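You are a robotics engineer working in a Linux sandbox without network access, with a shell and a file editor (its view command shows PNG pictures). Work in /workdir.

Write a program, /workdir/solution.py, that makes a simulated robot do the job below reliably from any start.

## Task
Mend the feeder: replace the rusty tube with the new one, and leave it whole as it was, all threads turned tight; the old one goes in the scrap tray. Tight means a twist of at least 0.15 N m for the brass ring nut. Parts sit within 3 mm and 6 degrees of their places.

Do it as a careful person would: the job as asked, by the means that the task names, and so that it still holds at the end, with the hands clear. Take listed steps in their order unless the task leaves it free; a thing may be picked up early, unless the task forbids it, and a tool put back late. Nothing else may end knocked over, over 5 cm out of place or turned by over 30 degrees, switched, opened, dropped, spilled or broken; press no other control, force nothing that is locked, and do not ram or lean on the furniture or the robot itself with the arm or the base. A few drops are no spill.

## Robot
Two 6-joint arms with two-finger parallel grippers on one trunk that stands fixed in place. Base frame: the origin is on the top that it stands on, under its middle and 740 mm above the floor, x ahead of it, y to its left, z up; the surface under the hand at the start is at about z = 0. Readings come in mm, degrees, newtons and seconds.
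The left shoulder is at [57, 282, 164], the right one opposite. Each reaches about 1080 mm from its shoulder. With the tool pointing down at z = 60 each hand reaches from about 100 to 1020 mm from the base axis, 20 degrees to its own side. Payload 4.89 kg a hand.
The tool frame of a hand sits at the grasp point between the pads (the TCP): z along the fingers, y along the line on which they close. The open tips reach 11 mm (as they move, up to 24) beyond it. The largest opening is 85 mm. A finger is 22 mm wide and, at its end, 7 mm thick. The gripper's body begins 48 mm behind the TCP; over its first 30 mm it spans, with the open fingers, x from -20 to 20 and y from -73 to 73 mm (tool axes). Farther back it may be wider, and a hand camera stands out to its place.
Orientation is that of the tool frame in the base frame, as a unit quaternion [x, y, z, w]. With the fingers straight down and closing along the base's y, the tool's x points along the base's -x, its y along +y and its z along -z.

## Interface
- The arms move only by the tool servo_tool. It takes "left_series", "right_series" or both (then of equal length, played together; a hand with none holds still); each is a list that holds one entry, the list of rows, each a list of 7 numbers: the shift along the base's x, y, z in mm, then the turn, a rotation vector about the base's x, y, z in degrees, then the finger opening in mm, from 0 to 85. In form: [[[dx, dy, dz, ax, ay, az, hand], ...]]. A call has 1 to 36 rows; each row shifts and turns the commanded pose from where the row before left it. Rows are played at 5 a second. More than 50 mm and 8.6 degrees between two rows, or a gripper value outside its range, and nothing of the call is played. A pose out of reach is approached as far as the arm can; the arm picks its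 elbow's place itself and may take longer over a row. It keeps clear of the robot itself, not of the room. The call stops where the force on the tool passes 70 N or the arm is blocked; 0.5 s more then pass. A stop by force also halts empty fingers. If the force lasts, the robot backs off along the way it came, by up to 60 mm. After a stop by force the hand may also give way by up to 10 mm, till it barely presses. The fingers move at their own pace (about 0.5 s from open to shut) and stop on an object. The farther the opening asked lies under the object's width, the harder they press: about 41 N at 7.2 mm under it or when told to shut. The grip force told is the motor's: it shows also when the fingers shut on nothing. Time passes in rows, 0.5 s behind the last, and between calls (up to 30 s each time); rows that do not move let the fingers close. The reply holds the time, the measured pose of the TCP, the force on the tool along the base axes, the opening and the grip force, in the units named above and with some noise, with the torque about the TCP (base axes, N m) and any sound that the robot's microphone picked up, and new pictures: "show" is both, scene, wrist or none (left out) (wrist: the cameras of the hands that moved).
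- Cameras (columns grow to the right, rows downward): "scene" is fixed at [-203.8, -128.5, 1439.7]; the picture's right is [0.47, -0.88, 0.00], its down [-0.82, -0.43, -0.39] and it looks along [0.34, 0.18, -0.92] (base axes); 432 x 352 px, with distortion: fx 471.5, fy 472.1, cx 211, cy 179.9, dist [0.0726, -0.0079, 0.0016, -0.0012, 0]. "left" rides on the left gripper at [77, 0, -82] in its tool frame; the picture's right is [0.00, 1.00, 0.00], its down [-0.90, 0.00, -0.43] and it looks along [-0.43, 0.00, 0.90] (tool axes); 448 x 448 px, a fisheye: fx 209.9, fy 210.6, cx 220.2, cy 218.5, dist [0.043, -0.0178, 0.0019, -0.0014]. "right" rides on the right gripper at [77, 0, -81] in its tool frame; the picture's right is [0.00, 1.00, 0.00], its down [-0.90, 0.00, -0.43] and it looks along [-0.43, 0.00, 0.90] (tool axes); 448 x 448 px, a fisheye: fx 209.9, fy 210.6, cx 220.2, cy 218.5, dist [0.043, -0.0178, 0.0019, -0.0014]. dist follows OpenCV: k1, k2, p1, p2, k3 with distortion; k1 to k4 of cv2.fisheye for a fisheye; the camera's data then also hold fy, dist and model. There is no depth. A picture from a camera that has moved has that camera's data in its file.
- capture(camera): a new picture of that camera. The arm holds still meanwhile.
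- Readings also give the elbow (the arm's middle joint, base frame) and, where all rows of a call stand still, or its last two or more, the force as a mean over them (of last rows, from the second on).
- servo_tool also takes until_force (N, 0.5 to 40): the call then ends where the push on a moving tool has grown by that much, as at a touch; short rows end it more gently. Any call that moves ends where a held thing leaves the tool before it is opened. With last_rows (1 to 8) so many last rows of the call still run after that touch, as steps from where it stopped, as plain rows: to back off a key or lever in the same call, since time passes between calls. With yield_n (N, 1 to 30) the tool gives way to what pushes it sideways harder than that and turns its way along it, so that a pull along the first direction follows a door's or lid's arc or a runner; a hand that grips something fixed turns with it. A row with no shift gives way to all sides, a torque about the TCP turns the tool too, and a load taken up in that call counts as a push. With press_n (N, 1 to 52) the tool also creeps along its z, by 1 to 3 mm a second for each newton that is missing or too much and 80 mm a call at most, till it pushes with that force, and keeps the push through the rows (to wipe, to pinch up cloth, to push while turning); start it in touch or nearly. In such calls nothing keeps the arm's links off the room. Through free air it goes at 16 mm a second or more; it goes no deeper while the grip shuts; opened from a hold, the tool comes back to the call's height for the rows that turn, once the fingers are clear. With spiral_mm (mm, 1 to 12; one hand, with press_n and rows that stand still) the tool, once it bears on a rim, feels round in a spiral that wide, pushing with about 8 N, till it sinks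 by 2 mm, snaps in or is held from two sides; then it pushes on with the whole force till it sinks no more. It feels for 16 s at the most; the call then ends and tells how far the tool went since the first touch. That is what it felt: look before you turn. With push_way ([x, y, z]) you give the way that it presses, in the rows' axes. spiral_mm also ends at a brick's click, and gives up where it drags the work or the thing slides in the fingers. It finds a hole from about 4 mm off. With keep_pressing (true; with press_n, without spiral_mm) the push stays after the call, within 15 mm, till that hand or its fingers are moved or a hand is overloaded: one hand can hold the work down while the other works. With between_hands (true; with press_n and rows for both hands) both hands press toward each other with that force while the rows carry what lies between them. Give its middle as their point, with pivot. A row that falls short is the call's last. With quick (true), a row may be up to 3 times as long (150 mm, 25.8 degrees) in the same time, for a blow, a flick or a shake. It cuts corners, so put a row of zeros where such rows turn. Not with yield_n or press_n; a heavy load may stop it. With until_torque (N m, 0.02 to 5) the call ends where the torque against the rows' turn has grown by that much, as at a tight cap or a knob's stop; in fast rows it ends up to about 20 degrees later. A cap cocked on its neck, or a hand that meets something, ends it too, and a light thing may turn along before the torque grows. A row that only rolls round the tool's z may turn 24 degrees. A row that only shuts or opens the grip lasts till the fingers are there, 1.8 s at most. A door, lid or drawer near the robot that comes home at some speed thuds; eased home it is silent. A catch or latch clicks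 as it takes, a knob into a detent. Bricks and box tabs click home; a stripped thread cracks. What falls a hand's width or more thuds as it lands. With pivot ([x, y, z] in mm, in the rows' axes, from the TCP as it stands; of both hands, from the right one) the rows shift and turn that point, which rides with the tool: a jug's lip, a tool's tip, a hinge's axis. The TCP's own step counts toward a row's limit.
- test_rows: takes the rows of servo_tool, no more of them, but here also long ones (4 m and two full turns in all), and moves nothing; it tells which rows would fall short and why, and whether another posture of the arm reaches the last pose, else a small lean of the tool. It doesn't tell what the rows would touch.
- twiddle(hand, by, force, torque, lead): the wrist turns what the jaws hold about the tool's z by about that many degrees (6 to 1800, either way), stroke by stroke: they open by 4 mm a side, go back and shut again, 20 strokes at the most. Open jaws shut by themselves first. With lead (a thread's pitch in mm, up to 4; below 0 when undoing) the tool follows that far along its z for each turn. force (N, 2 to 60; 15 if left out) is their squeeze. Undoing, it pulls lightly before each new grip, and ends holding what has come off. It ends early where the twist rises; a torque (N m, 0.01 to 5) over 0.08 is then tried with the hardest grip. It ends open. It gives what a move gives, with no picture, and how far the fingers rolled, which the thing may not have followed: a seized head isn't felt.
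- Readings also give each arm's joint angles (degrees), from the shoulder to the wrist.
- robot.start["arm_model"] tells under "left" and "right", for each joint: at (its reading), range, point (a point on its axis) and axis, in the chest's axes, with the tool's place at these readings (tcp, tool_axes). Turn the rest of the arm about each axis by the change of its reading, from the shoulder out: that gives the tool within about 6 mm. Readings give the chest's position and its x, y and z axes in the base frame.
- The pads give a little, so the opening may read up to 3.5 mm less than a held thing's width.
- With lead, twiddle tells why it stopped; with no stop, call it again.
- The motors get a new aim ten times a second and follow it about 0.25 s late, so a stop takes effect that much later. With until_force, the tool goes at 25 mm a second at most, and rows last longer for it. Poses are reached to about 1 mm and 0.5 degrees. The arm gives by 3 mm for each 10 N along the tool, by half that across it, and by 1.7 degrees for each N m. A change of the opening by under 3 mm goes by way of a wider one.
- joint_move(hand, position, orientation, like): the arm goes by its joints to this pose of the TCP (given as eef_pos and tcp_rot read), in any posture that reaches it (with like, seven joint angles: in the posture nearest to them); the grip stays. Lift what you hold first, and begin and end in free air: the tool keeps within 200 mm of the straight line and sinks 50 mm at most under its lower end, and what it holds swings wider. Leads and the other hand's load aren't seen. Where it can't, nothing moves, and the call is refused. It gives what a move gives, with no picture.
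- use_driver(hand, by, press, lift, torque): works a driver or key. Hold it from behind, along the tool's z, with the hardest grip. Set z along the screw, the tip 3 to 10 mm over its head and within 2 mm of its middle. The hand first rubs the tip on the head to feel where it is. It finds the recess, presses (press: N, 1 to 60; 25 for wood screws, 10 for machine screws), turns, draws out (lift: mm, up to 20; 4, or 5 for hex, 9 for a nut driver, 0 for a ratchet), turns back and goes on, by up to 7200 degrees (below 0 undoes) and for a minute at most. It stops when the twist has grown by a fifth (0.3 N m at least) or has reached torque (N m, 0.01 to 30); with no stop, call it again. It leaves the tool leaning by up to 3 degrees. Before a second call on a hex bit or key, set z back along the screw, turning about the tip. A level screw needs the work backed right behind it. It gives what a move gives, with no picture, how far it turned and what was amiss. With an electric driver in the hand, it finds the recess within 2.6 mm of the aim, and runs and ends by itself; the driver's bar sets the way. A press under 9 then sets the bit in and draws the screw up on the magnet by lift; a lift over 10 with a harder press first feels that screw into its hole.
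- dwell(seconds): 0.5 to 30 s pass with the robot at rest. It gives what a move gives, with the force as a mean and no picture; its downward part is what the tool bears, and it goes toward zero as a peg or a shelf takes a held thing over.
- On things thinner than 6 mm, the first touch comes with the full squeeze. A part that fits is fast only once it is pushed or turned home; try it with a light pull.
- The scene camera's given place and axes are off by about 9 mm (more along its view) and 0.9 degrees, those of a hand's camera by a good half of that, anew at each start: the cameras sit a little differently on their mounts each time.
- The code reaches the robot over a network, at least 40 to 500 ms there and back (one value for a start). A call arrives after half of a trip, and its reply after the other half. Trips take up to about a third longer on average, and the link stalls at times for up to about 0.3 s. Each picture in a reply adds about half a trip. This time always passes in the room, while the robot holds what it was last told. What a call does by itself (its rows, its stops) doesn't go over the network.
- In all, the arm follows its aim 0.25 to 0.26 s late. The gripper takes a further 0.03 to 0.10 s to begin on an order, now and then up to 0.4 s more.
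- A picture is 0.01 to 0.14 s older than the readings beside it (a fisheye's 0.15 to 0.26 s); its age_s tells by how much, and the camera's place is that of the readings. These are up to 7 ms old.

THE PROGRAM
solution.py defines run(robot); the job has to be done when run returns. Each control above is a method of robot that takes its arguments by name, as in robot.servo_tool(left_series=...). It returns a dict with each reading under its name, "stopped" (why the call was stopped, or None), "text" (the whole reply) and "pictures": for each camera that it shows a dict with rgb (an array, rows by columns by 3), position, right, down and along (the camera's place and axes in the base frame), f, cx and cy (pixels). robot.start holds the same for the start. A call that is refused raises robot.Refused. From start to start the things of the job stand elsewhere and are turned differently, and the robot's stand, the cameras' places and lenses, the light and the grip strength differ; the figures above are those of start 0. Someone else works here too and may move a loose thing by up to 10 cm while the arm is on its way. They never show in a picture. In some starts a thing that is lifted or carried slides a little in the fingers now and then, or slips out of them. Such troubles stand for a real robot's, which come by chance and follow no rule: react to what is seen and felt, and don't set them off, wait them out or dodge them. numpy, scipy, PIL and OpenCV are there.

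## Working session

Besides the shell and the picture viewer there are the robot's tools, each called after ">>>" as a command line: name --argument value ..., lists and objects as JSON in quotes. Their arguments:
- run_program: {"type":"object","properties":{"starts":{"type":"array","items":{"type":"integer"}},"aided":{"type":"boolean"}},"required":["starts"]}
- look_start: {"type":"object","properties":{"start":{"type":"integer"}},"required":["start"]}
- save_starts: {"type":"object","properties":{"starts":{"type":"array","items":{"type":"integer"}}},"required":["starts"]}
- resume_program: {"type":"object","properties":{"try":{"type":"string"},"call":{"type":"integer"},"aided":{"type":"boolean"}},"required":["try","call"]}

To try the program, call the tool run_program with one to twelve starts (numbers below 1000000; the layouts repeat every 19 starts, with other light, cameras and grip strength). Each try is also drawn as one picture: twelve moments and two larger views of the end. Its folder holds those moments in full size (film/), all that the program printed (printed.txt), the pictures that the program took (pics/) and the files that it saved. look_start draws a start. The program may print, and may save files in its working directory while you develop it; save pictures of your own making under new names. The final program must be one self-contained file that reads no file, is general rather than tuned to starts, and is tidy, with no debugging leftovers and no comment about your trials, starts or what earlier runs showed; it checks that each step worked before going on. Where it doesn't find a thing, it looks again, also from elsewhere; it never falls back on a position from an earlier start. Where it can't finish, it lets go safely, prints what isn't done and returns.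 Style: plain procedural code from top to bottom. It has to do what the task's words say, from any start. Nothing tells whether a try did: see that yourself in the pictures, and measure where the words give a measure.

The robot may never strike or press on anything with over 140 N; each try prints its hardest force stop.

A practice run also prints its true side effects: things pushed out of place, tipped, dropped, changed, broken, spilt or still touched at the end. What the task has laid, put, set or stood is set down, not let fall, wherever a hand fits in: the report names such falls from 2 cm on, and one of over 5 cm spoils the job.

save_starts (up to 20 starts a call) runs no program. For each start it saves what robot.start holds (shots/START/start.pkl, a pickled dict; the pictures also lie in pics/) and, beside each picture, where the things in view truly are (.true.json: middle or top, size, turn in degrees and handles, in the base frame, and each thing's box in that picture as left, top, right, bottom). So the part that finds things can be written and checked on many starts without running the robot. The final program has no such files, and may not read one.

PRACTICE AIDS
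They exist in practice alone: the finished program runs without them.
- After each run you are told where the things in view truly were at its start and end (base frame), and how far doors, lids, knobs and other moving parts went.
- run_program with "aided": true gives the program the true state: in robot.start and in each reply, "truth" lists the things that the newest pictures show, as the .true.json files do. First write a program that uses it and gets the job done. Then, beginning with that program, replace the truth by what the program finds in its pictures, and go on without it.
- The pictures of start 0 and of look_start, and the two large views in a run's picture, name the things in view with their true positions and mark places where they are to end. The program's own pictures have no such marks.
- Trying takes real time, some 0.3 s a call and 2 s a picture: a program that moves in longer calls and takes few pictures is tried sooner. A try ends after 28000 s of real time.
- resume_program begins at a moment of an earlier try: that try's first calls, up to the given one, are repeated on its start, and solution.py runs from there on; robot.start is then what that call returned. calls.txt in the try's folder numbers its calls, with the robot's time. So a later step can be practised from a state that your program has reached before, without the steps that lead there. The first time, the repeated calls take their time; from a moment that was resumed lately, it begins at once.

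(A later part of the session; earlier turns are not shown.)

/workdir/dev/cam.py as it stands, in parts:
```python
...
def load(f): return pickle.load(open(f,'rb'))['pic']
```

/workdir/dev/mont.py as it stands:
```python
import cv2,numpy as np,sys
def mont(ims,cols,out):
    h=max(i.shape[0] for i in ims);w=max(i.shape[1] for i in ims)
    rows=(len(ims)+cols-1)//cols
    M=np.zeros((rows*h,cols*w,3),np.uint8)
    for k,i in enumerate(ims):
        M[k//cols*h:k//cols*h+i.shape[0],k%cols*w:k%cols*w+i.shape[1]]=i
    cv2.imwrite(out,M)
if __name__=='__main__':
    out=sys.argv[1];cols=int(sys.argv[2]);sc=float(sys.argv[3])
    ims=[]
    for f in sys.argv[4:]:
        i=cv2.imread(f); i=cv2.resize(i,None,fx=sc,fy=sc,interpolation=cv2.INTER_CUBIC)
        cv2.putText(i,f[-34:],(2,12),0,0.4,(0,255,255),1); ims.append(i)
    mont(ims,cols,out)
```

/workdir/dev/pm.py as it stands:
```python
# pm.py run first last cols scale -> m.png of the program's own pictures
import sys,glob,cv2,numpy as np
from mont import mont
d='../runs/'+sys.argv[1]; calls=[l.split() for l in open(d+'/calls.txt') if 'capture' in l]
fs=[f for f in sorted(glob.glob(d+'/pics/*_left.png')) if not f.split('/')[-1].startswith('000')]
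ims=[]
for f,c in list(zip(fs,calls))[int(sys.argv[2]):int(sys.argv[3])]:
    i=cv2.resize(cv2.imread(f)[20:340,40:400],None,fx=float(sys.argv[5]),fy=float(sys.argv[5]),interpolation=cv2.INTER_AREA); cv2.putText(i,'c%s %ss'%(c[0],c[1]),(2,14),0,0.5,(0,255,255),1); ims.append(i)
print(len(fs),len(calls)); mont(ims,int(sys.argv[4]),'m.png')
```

>>> run_program --starts '[224,225,226,227,228,229,230,232,233,236,237,239]'

```text
start 224: the program ran to its end; ended at 833 s after 588 calls; force stops 0; side effects: none; picture: runs/038_start224/film.png
truly, at the start (base frame, mm): new tube middle [160.0, 154.0, 69.0], turned 95.0 degrees; feeder roof middle [225.0, 20.0, 155.0], turned -90.0 degrees; red rain cap middle [225.0, 20.0, 178.0], turned -90.0 degrees; brass ring nut middle [225.0, 20.0, 206.0], turned -90.0 degrees; rusty tube middle [225.0, 20.0, 81.0], turned -90.0 degrees; scrap tray top [225.0, -158.0, 16.0], turned -90.0 degrees; leaflet middle [592.0, 426.0, 145.0], turned -90.0 degrees; nut feeder job board middle [421.0, 200.0, 11.0], turned -90.0 degrees
truly, at the end (base frame, mm): feeder roof middle [225.0, 20.0, 155.0], turned -91.0 degrees; red rain cap middle [225.0, 20.0, 178.0], turned -91.0 degrees; brass ring nut middle [225.0, 20.0, 206.0], turned 23.0 degrees; rusty tube middle [224.0, -158.0, 73.0], turned -90.0 degrees; scrap tray top [225.0, -158.0, 16.0], turned -90.0 degrees; feeder foot middle [225.0, 20.0, 103.0], turned -90.0 degrees; scrap tray middle [225.0, -158.0, 27.0], turned -90.0 degrees
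The feeder is mended.

start 225: the program ran to its end; ended at 781 s after 560 calls; force stops 0; side effects: none; picture: runs/038_start225/film.png
truly, at the start (base frame, mm): new tube middle [225.0, 244.0, 69.0], turned -17.0 degrees; feeder roof middle [225.0, 20.0, 155.0], turned -90.0 degrees; red rain cap middle [225.0, 20.0, 178.0], turned -90.0 degrees; brass ring nut middle [225.0, 20.0, 206.0], turned -90.0 degrees; rusty tube middle [225.0, 20.0, 81.0], turned -90.0 degrees; scrap tray top [225.0, -158.0, 16.0], turned -90.0 degrees; leaflet middle [592.0, 426.0, 145.0], turned -90.0 degrees; nut feeder job board middle [421.0, 200.0, 11.0], turned -90.0 degrees
truly, at the end (base frame, mm): feeder roof middle [226.0, 20.0, 155.0], turned -90.0 degrees; red rain cap middle [226.0, 20.0, 178.0], turned -91.0 degrees; brass ring nut middle [225.0, 20.0, 206.0], turned -156.0 degrees; rusty tube middle [225.0, -156.0, 73.0], turned -89.0 degrees; scrap tray top [225.0, -158.0, 16.0], turned -90.0 degrees; feeder foot middle [225.0, 20.0, 103.0], turned -90.0 degrees; scrap tray middle [225.0, -158.0, 27.0], turned -90.0 degrees
The feeder is mended.

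start 226: the program ran to its end; ended at 965 s after 580 calls; force stops 0; side effects: none; picture: runs/038_start226/film.png
truly, at the start (base frame, mm): new tube middle [282.0, 166.0, 69.0], turned 174.0 degrees; feeder roof middle [225.0, 20.0, 155.0], turned -90.0 degrees; red rain cap middle [225.0, 20.0, 178.0], turned -90.0 degrees; brass ring nut middle [225.0, 20.0, 206.0], turned -90.0 degrees; rusty tube middle [225.0, 20.0, 81.0], turned -90.0 degrees; scrap tray top [225.0, -158.0, 16.0], turned -90.0 degrees; leaflet middle [592.0, 426.0, 145.0], turned -90.0 degrees
truly, at the end (base frame, mm): new tube middle [224.0, 21.0, 81.0], turned 173.0 degrees; feeder roof middle [225.0, 19.0, 155.0], turned -90.0 degrees; red rain cap middle [225.0, 19.0, 178.0], turned -90.0 degrees; brass ring nut middle [225.0, 20.0, 206.0], turned -155.0 degrees; rusty tube middle [224.0, -158.0, 73.0], turned -90.0 degrees; scrap tray top [225.0, -158.0, 16.0], turned -90.0 degrees; feeder foot middle [225.0, 20.0, 103.0], turned -91.0 degrees; scrap tray middle [225.0, -158.0, 27.0], turned -90.0 degrees
The feeder is mended.

start 227: the program ran to its end; ended at 763 s after 565 calls; force stops 0; side effects: none; picture: runs/038_start227/film.png
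truly, at the start (base frame, mm): new tube middle [247.0, 235.0, 69.0], turned -109.0 degrees; feeder roof middle [225.0, 20.0, 155.0], turned -90.0 degrees; red rain cap middle [225.0, 20.0, 178.0], turned -90.0 degrees; brass ring nut middle [225.0, 20.0, 206.0], turned -90.0 degrees; rusty tube middle [225.0, 20.0, 81.0], turned -90.0 degrees; scrap tray top [225.0, -158.0, 16.0], turned -90.0 degrees; leaflet middle [592.0, 426.0, 145.0], turned -90.0 degrees
truly, at the end (base frame, mm): feeder roof middle [224.0, 20.0, 155.0], turned -91.0 degrees; red rain cap middle [224.0, 20.0, 178.0], turned -97.0 degrees; brass ring nut middle [225.0, 20.0, 206.0], turned 28.0 degrees; rusty tube middle [227.0, -157.0, 73.0], turned -90.0 degrees; scrap tray top [225.0, -158.0, 16.0], turned -90.0 degrees; feeder foot middle [225.0, 20.0, 103.0], turned -91.0 degrees; scrap tray middle [225.0, -158.0, 27.0], turned -90.0 degrees
The feeder is mended.

start 228: the program ran to its end; ended at 890 s after 648 calls; force stops 0; side effects: none; picture: runs/038_start228/film.png
truly, at the start (base frame, mm): new tube middle [158.0, 192.0, 69.0], turned -54.0 degrees; feeder roof middle [225.0, 20.0, 155.0], turned -90.0 degrees; red rain cap middle [225.0, 20.0, 178.0], turned -90.0 degrees; brass ring nut middle [225.0, 20.0, 206.0], turned -90.0 degrees; rusty tube middle [225.0, 20.0, 81.0], turned -90.0 degrees; scrap tray top [225.0, -158.0, 16.0], turned -90.0 degrees; leaflet middle [592.0, 426.0, 145.0], turned -90.0 degrees; nut feeder job board middle [421.0, 200.0, 11.0], turned -90.0 degrees
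truly, at the end (base frame, mm): feeder roof middle [225.0, 21.0, 155.0], turned -91.0 degrees; red rain cap middle [225.0, 21.0, 178.0], turned -91.0 degrees; brass ring nut middle [225.0, 20.0, 206.0], turned 32.0 degrees; rusty tube middle [227.0, -157.0, 73.0], turned -90.0 degrees; scrap tray top [225.0, -158.0, 16.0], turned -90.0 degrees; feeder foot middle [225.0, 20.0, 103.0], turned -91.0 degrees; scrap tray middle [225.0, -158.0, 27.0], turned -90.0 degrees
The feeder is mended.

start 229: the program ran to its end; ended at 734 s after 539 calls; force stops 0; side effects: none; picture: runs/038_start229/film.png
truly, at the start (base frame, mm): new tube middle [156.0, 138.0, 69.0], turned -129.0 degrees; feeder roof middle [225.0, 20.0, 155.0], turned -90.0 degrees; red rain cap middle [225.0, 20.0, 178.0], turned -90.0 degrees; brass ring nut middle [225.0, 20.0, 206.0], turned -90.0 degrees; rusty tube middle [225.0, 20.0, 81.0], turned -90.0 degrees; scrap tray top [225.0, -158.0, 16.0], turned -90.0 degrees; leaflet middle [592.0, 426.0, 145.0], turned -90.0 degrees
truly, at the end (base frame, mm): feeder roof middle [224.0, 20.0, 155.0], turned -90.0 degrees; red rain cap middle [224.0, 20.0, 178.0], turned -90.0 degrees; brass ring nut middle [225.0, 20.0, 206.0], turned 34.0 degrees; rusty tube middle [225.0, -156.0, 73.0], turned -90.0 degrees; scrap tray top [225.0, -158.0, 16.0], turned -90.0 degrees; feeder foot middle [225.0, 20.0, 103.0], turned -90.0 degrees; scrap tray middle [225.0, -158.0, 27.0], turned -90.0 degrees
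The feeder is mended.

start 230: the program ran to its end; ended at 985 s after 624 calls; force stops 0; side effects: none; picture: runs/038_start230/film.png
truly, at the start (base frame, mm): new tube middle [207.0, 227.0, 69.0], turned 70.0 degrees; feeder roof middle [225.0, -30.0, 155.0], turned -90.0 degrees; red rain cap middle [225.0, -30.0, 178.0], turned -90.0 degrees; brass ring nut middle [225.0, -30.0, 206.0], turned -90.0 degrees; rusty tube middle [225.0, -30.0, 81.0], turned -90.0 degrees; scrap tray top [225.0, -208.0, 16.0], turned -90.0 degrees
truly, at the end (base frame, mm): new tube middle [224.0, -29.0, 81.0], turned 66.0 degrees; feeder roof middle [225.0, -31.0, 155.0], turned -91.0 degrees; red rain cap middle [224.0, -30.0, 178.0], turned -94.0 degrees; brass ring nut middle [225.0, -30.0, 206.0], turned 26.0 degrees; rusty tube middle [225.0, -207.0, 73.0], turned -90.0 degrees; scrap tray top [225.0, -208.0, 16.0], turned -90.0 degrees; feeder foot middle [225.0, -30.0, 103.0], turned -91.0 degrees; scrap tray middle [225.0, -208.0, 27.0], turned -90.0 degrees
The feeder is mended.

start 232: the program ran to its end; ended at 905 s after 693 calls; force stops 0; side effects: none; picture: runs/038_start232/film.png
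truly, at the start (base frame, mm): new tube middle [171.0, 187.0, 69.0], turned -7.0 degrees; feeder roof middle [225.0, -30.0, 155.0], turned -90.0 degrees; red rain cap middle [225.0, -30.0, 178.0], turned -90.0 degrees; brass ring nut middle [225.0, -30.0, 206.0], turned -90.0 degrees; rusty tube middle [225.0, -30.0, 81.0], turned -90.0 degrees; scrap tray top [225.0, -208.0, 16.0], turned -90.0 degrees; nut feeder job board middle [421.0, 150.0, 11.0], turned -90.0 degrees
truly, at the end (base frame, mm): feeder roof middle [225.0, -30.0, 155.0], turned -137.0 degrees; red rain cap middle [225.0, -30.0, 178.0], turned -88.0 degrees; brass ring nut middle [224.0, -30.0, 206.0], turned 33.0 degrees; rusty tube middle [223.0, -207.0, 73.0], turned -90.0 degrees; scrap tray top [224.0, -208.0, 16.0], turned -90.0 degrees; feeder foot middle [224.0, -30.0, 103.0], turned -91.0 degrees; scrap tray middle [224.0, -208.0, 27.0], turned -90.0 degrees
The feeder is mended.

start 233: the program ran to its end; ended at 889 s after 598 calls; force stops 0; side effects: none; picture: runs/038_start233/film.png
truly, at the start (base frame, mm): new tube middle [242.0, 335.0, 69.0], turned -49.0 degrees; feeder roof middle [225.0, 70.0, 155.0], turned -90.0 degrees; red rain cap middle [225.0, 70.0, 178.0], turned -90.0 degrees; brass ring nut middle [225.0, 70.0, 206.0], turned -90.0 degrees; rusty tube middle [225.0, 70.0, 81.0], turned -90.0 degrees; scrap tray top [225.0, -108.0, 16.0], turned -90.0 degrees; leaflet middle [592.0, 476.0, 145.0], turned -90.0 degrees; nut feeder job board middle [421.0, 250.0, 11.0], turned -90.0 degrees
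truly, at the end (base frame, mm): feeder roof middle [225.0, 70.0, 155.0], turned -90.0 degrees; red rain cap middle [225.0, 70.0, 178.0], turned -91.0 degrees; brass ring nut middle [225.0, 70.0, 206.0], turned -161.0 degrees; rusty tube middle [227.0, -107.0, 73.0], turned -90.0 degrees; scrap tray top [225.0, -108.0, 16.0], turned -90.0 degrees; feeder foot middle [225.0, 70.0, 103.0], turned -91.0 degrees; scrap tray middle [225.0, -108.0, 27.0], turned -90.0 degrees
The feeder is mended.

start 236: the program ran to its end; ended at 1019 s after 588 calls; force stops 0; side effects: none; picture: runs/038_start236/film.png
truly, at the start (base frame, mm): new tube middle [185.0, 227.0, 69.0], turned -21.0 degrees; feeder roof middle [225.0, 70.0, 155.0], turned -90.0 degrees; red rain cap middle [225.0, 70.0, 178.0], turned -90.0 degrees; brass ring nut middle [225.0, 70.0, 206.0], turned -90.0 degrees; rusty tube middle [225.0, 70.0, 81.0], turned -90.0 degrees; scrap tray top [225.0, -108.0, 16.0], turned -90.0 degrees
truly, at the end (base frame, mm): new tube middle [225.0, 70.0, 81.0], turned -22.0 degrees; feeder roof middle [224.0, 70.0, 155.0], turned -91.0 degrees; red rain cap middle [225.0, 70.0, 178.0], turned -91.0 degrees; brass ring nut middle [225.0, 70.0, 206.0], turned 21.0 degrees; rusty tube middle [224.0, -108.0, 73.0], turned -90.0 degrees; scrap tray top [225.0, -108.0, 16.0], turned -90.0 degrees; feeder foot middle [225.0, 70.0, 103.0], turned -91.0 degrees; scrap tray middle [225.0, -108.0, 27.0], turned -90.0 degrees
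The feeder is mended.

start 237: the program ran to its end; ended at 934 s after 565 calls; force stops 0; side effects: none; picture: runs/038_start237/film.png
truly, at the start (base frame, mm): new tube middle [231.0, 111.0, 69.0], turned 123.0 degrees; feeder roof middle [275.0, -130.0, 155.0], turned -90.0 degrees; red rain cap middle [275.0, -130.0, 178.0], turned -90.0 degrees; brass ring nut middle [275.0, -130.0, 206.0], turned -90.0 degrees; rusty tube middle [275.0, -130.0, 81.0], turned -90.0 degrees; scrap tray top [275.0, -308.0, 16.0], turned -90.0 degrees; nut feeder job board middle [471.0, 50.0, 11.0], turned -90.0 degrees; leaflet middle [642.0, 276.0, 145.0], turned -90.0 degrees; scrap tray middle [275.0, -308.0, 27.0], turned -90.0 degrees
truly, at the end (base frame, mm): feeder roof middle [275.0, -130.0, 155.0], turned -91.0 degrees; red rain cap middle [275.0, -130.0, 178.0], turned -91.0 degrees; brass ring nut middle [275.0, -130.0, 206.0], turned 31.0 degrees; rusty tube middle [277.0, -307.0, 73.0], turned -90.0 degrees; scrap tray top [275.0, -308.0, 16.0], turned -90.0 degrees; feeder foot middle [275.0, -130.0, 103.0], turned -91.0 degrees; scrap tray middle [275.0, -308.0, 27.0], turned -90.0 degrees
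The feeder is mended.

start 239: the program ran to its end; ended at 1027 s after 706 calls; force stops 0; side effects: none; picture: runs/038_start239/film.png
truly, at the start (base frame, mm): new tube middle [124.0, 84.0, 27.0], turned -93.0 degrees; feeder roof middle [275.0, -130.0, 155.0], turned -90.0 degrees; red rain cap middle [275.0, -130.0, 178.0], turned -90.0 degrees; brass ring nut middle [275.0, -130.0, 206.0], turned -90.0 degrees; rusty tube middle [275.0, -130.0, 81.0], turned -90.0 degrees; scrap tray top [275.0, -308.0, 16.0], turned -90.0 degrees
truly, at the end (base frame, mm): new tube middle [276.0, -130.0, 81.0], turned 89.0 degrees; feeder roof middle [275.0, -130.0, 155.0], turned -90.0 degrees; red rain cap middle [275.0, -130.0, 178.0], turned 116.0 degrees; brass ring nut middle [275.0, -130.0, 206.0], turned -159.0 degrees; rusty tube middle [276.0, -305.0, 73.0], turned -90.0 degrees; scrap tray top [275.0, -308.0, 16.0], turned -90.0 degrees; feeder foot middle [275.0, -130.0, 103.0], turned -91.0 degrees; scrap tray middle [275.0, -308.0, 27.0], turned -90.0 degrees
The feeder is mended.
```

```bash
cd /workdir/dev; cat > fin.py <<'E'
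import sys,glob,cv2,json,numpy as np
from mont import mont
ims=[]
for d in sorted(glob.glob('../runs/'+sys.argv[1]+'_*')):
    fs=[f for f in sorted(glob.glob(d+'/pics/*_left.png')) if '/000' not in f]
    P=[np.array(json.load(open(f[:-3]+'json'))['position']) for f in fs]
    ax=P[-1]; over=[]
    for f,p in zip(fs,P):
        if np.hypot(*(p-ax)[:2])<6 and abs(p[2]-312.5)<3: over.append(f)
    print(d[8:],'pictures',len(fs),'feeder looks',len(over))
    def green(f):
        i=cv2.imread(f)[160:230,180:260].astype(int); return ((i[...,1]>i[...,2]*1.25).mean())>0.45
    k=max(i for i,f in enumerate(over) if not green(f))
    def dark(f):
        i=cv2.imread(f)[200:220,205:235].astype(int); return i.std()
    for f in (over[k-1],over[k],fs[-1]):
        i=cv2.resize(cv2.imread(f)[70:370,60:420],None,fx=0.8,fy=0.8,interpolation=cv2.INTER_AREA); cv2.putText(i,d[-3:]+' '+f[-12:-9],(2,14),0,0.5,(0,255,255),1); ims.append(i)
mont(ims,6,'m.png')
E
python fin.py 038; cmp ../solution.py ../runs/038_start239/solution.py && echo same
```

```text
038_start224 pictures 33 feeder looks 8
038_start225 pictures 33 feeder looks 8
038_start226 pictures 33 feeder looks 8
038_start227 pictures 33 feeder looks 7
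038_start228 pictures 45 feeder looks 8
038_start229 pictures 33 feeder looks 8
038_start230 pictures 33 feeder looks 8
038_start232 pictures 46 feeder looks 9
038_start233 pictures 33 feeder looks 8
038_start236 pictures 33 feeder looks 8
038_start237 pictures 33 feeder looks 8
038_start239 pictures 46 feeder looks 10
same
```

View /workdir/dev/m.png

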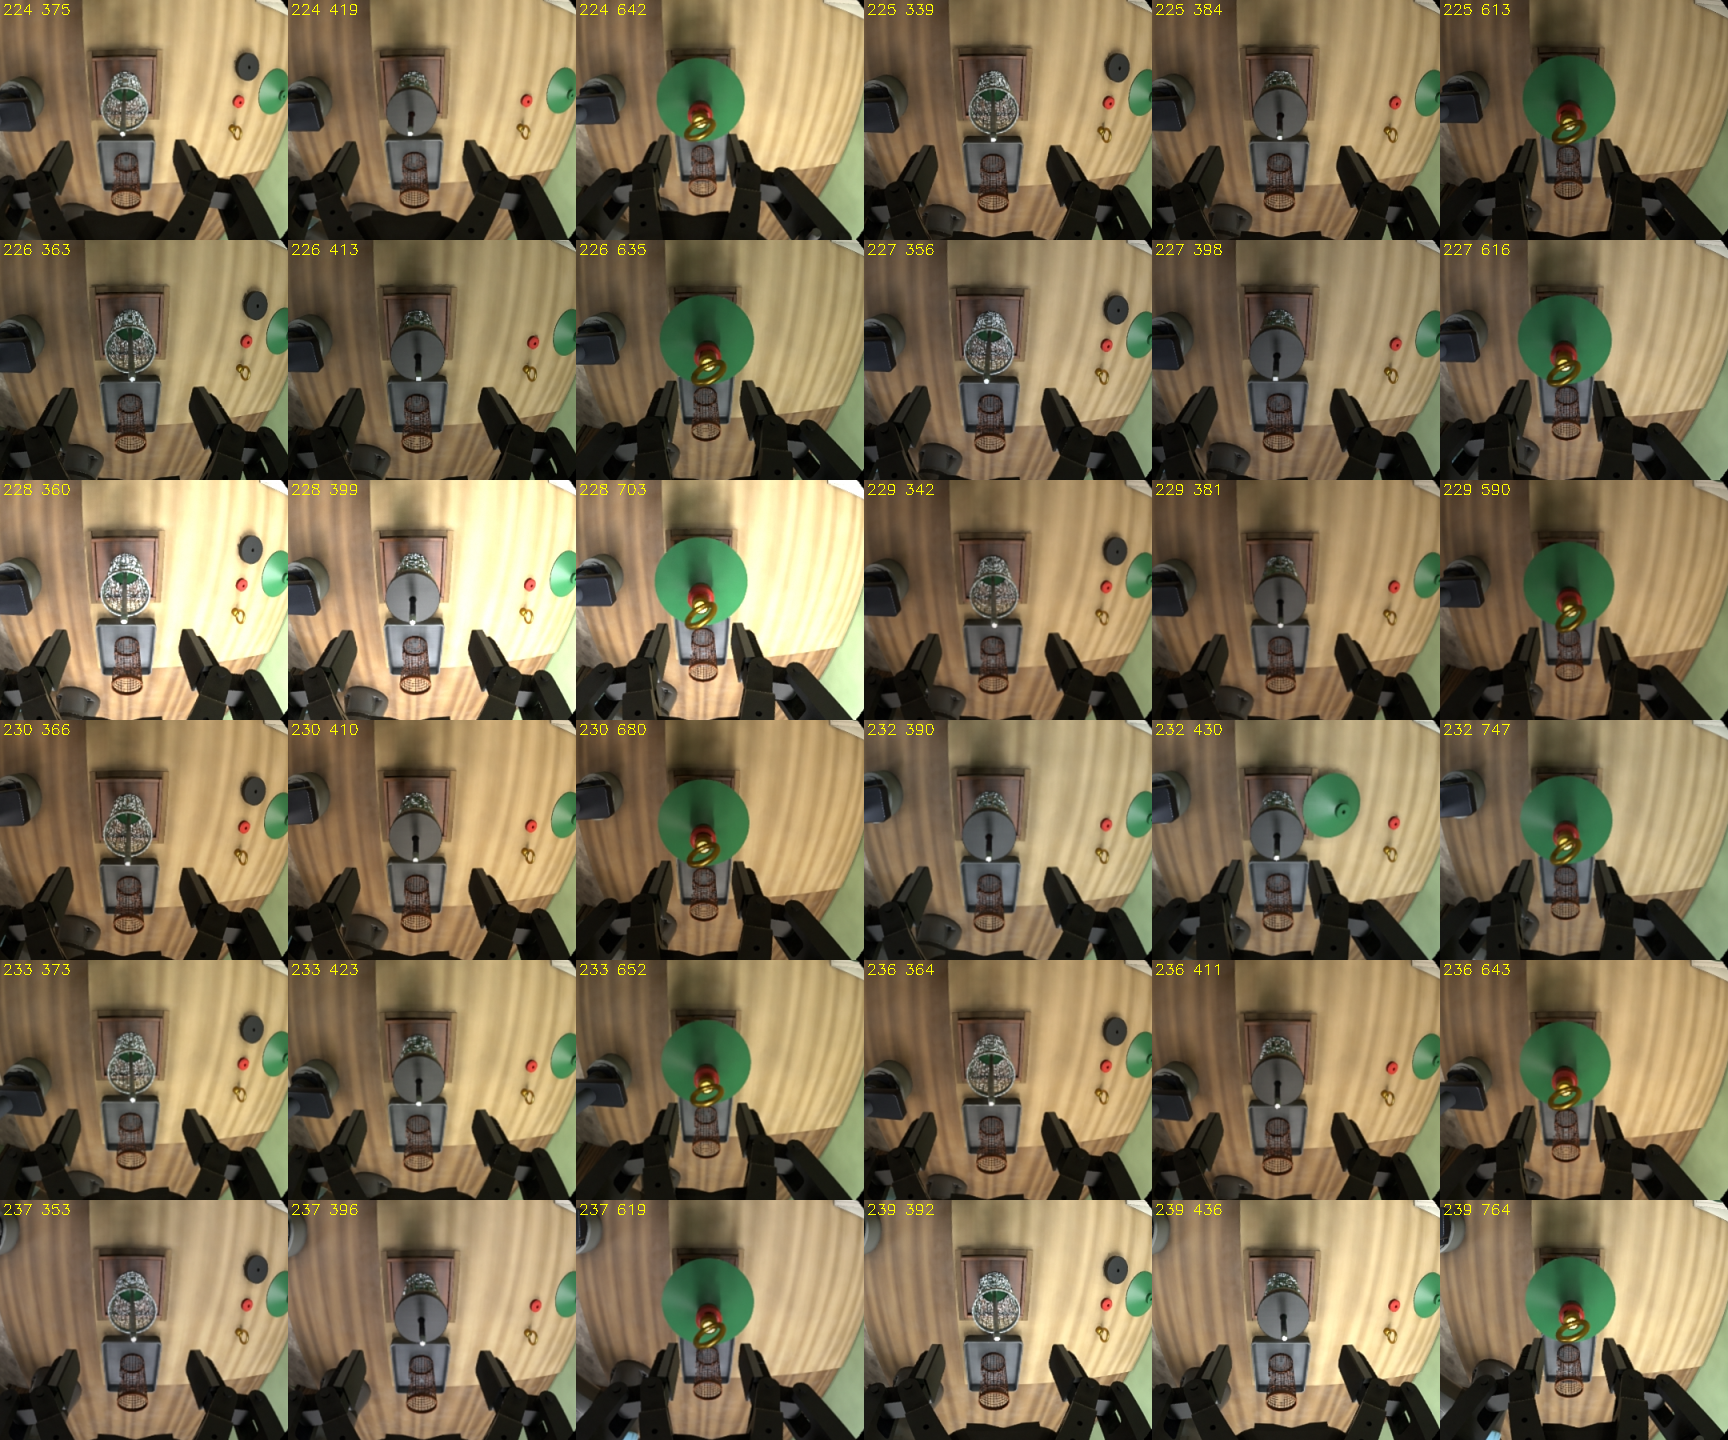

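```bash
cd /workdir/dev; for s in 228 232 239; do python pm.py 038_start$s 6 50 10 0.5; cp m.png m$s.png; done; python - <<'E'
import cv2,numpy as np
I=[cv2.imread('m%d.png'%s) for s in (228,232,239)]
cv2.imwrite('m.png',np.vstack([np.vstack([i,np.full((8,i.shape[1],3),255,np.uint8)]) for i in I]))
E
```

```text
45 45
46 46
46 46
```

View /workdir/dev/m.png

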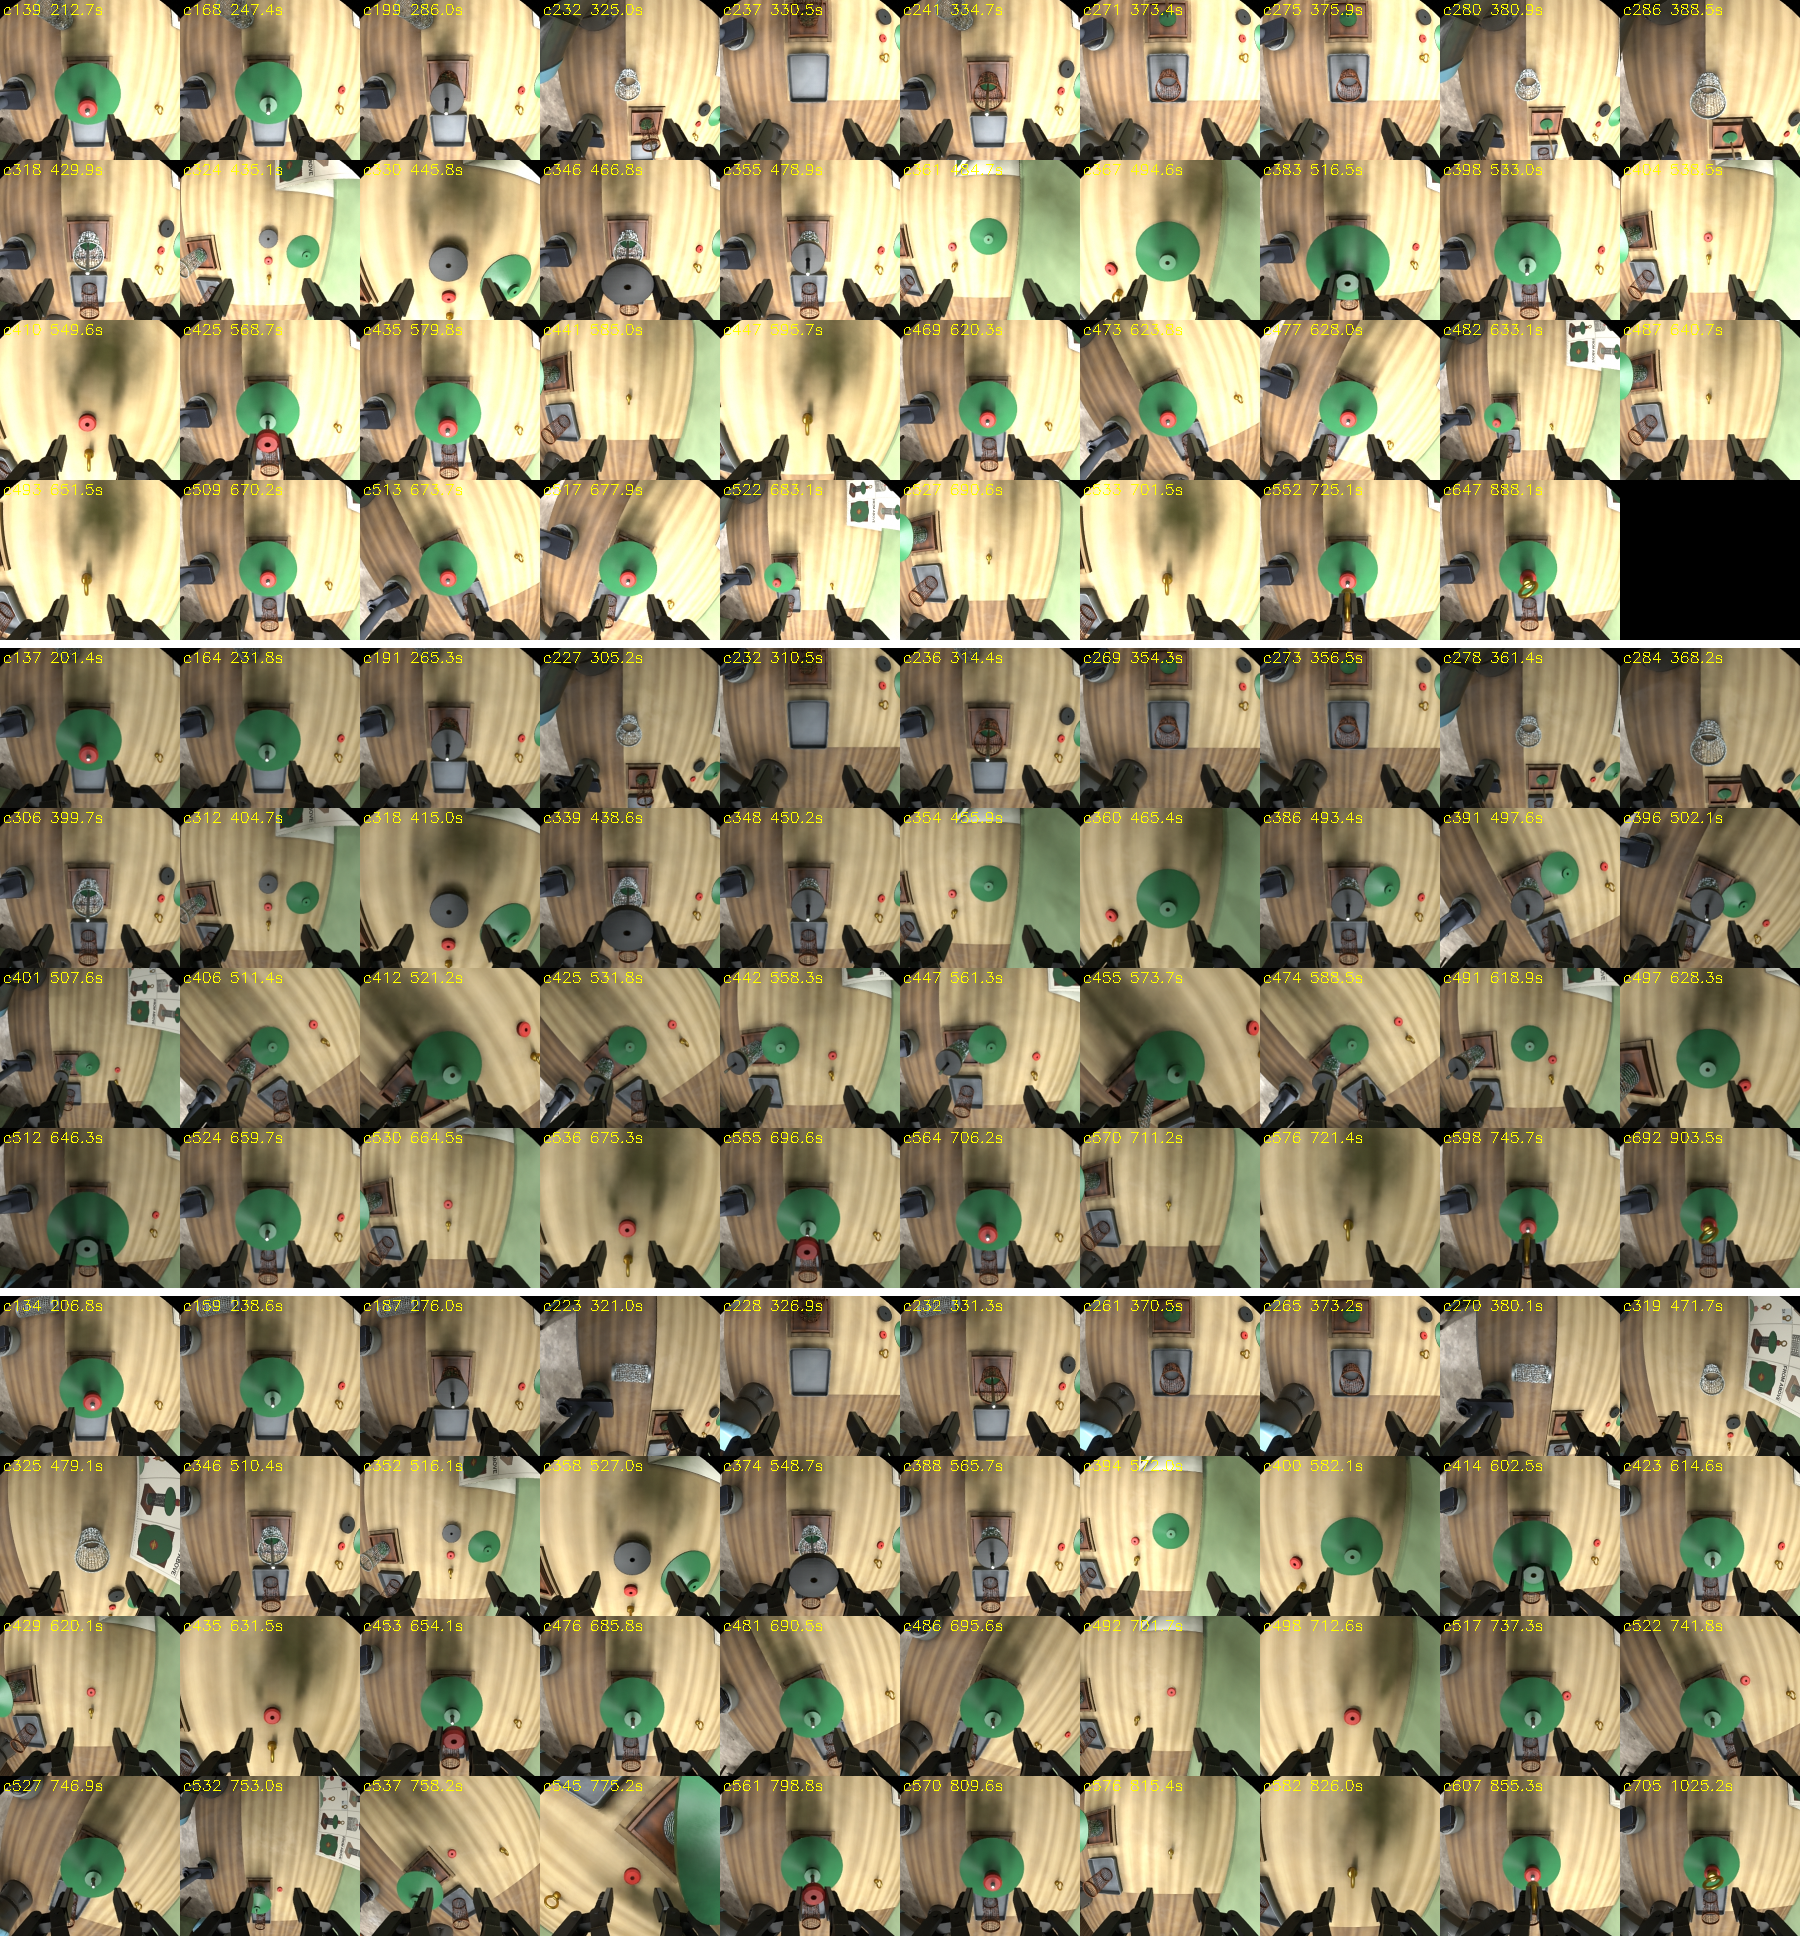

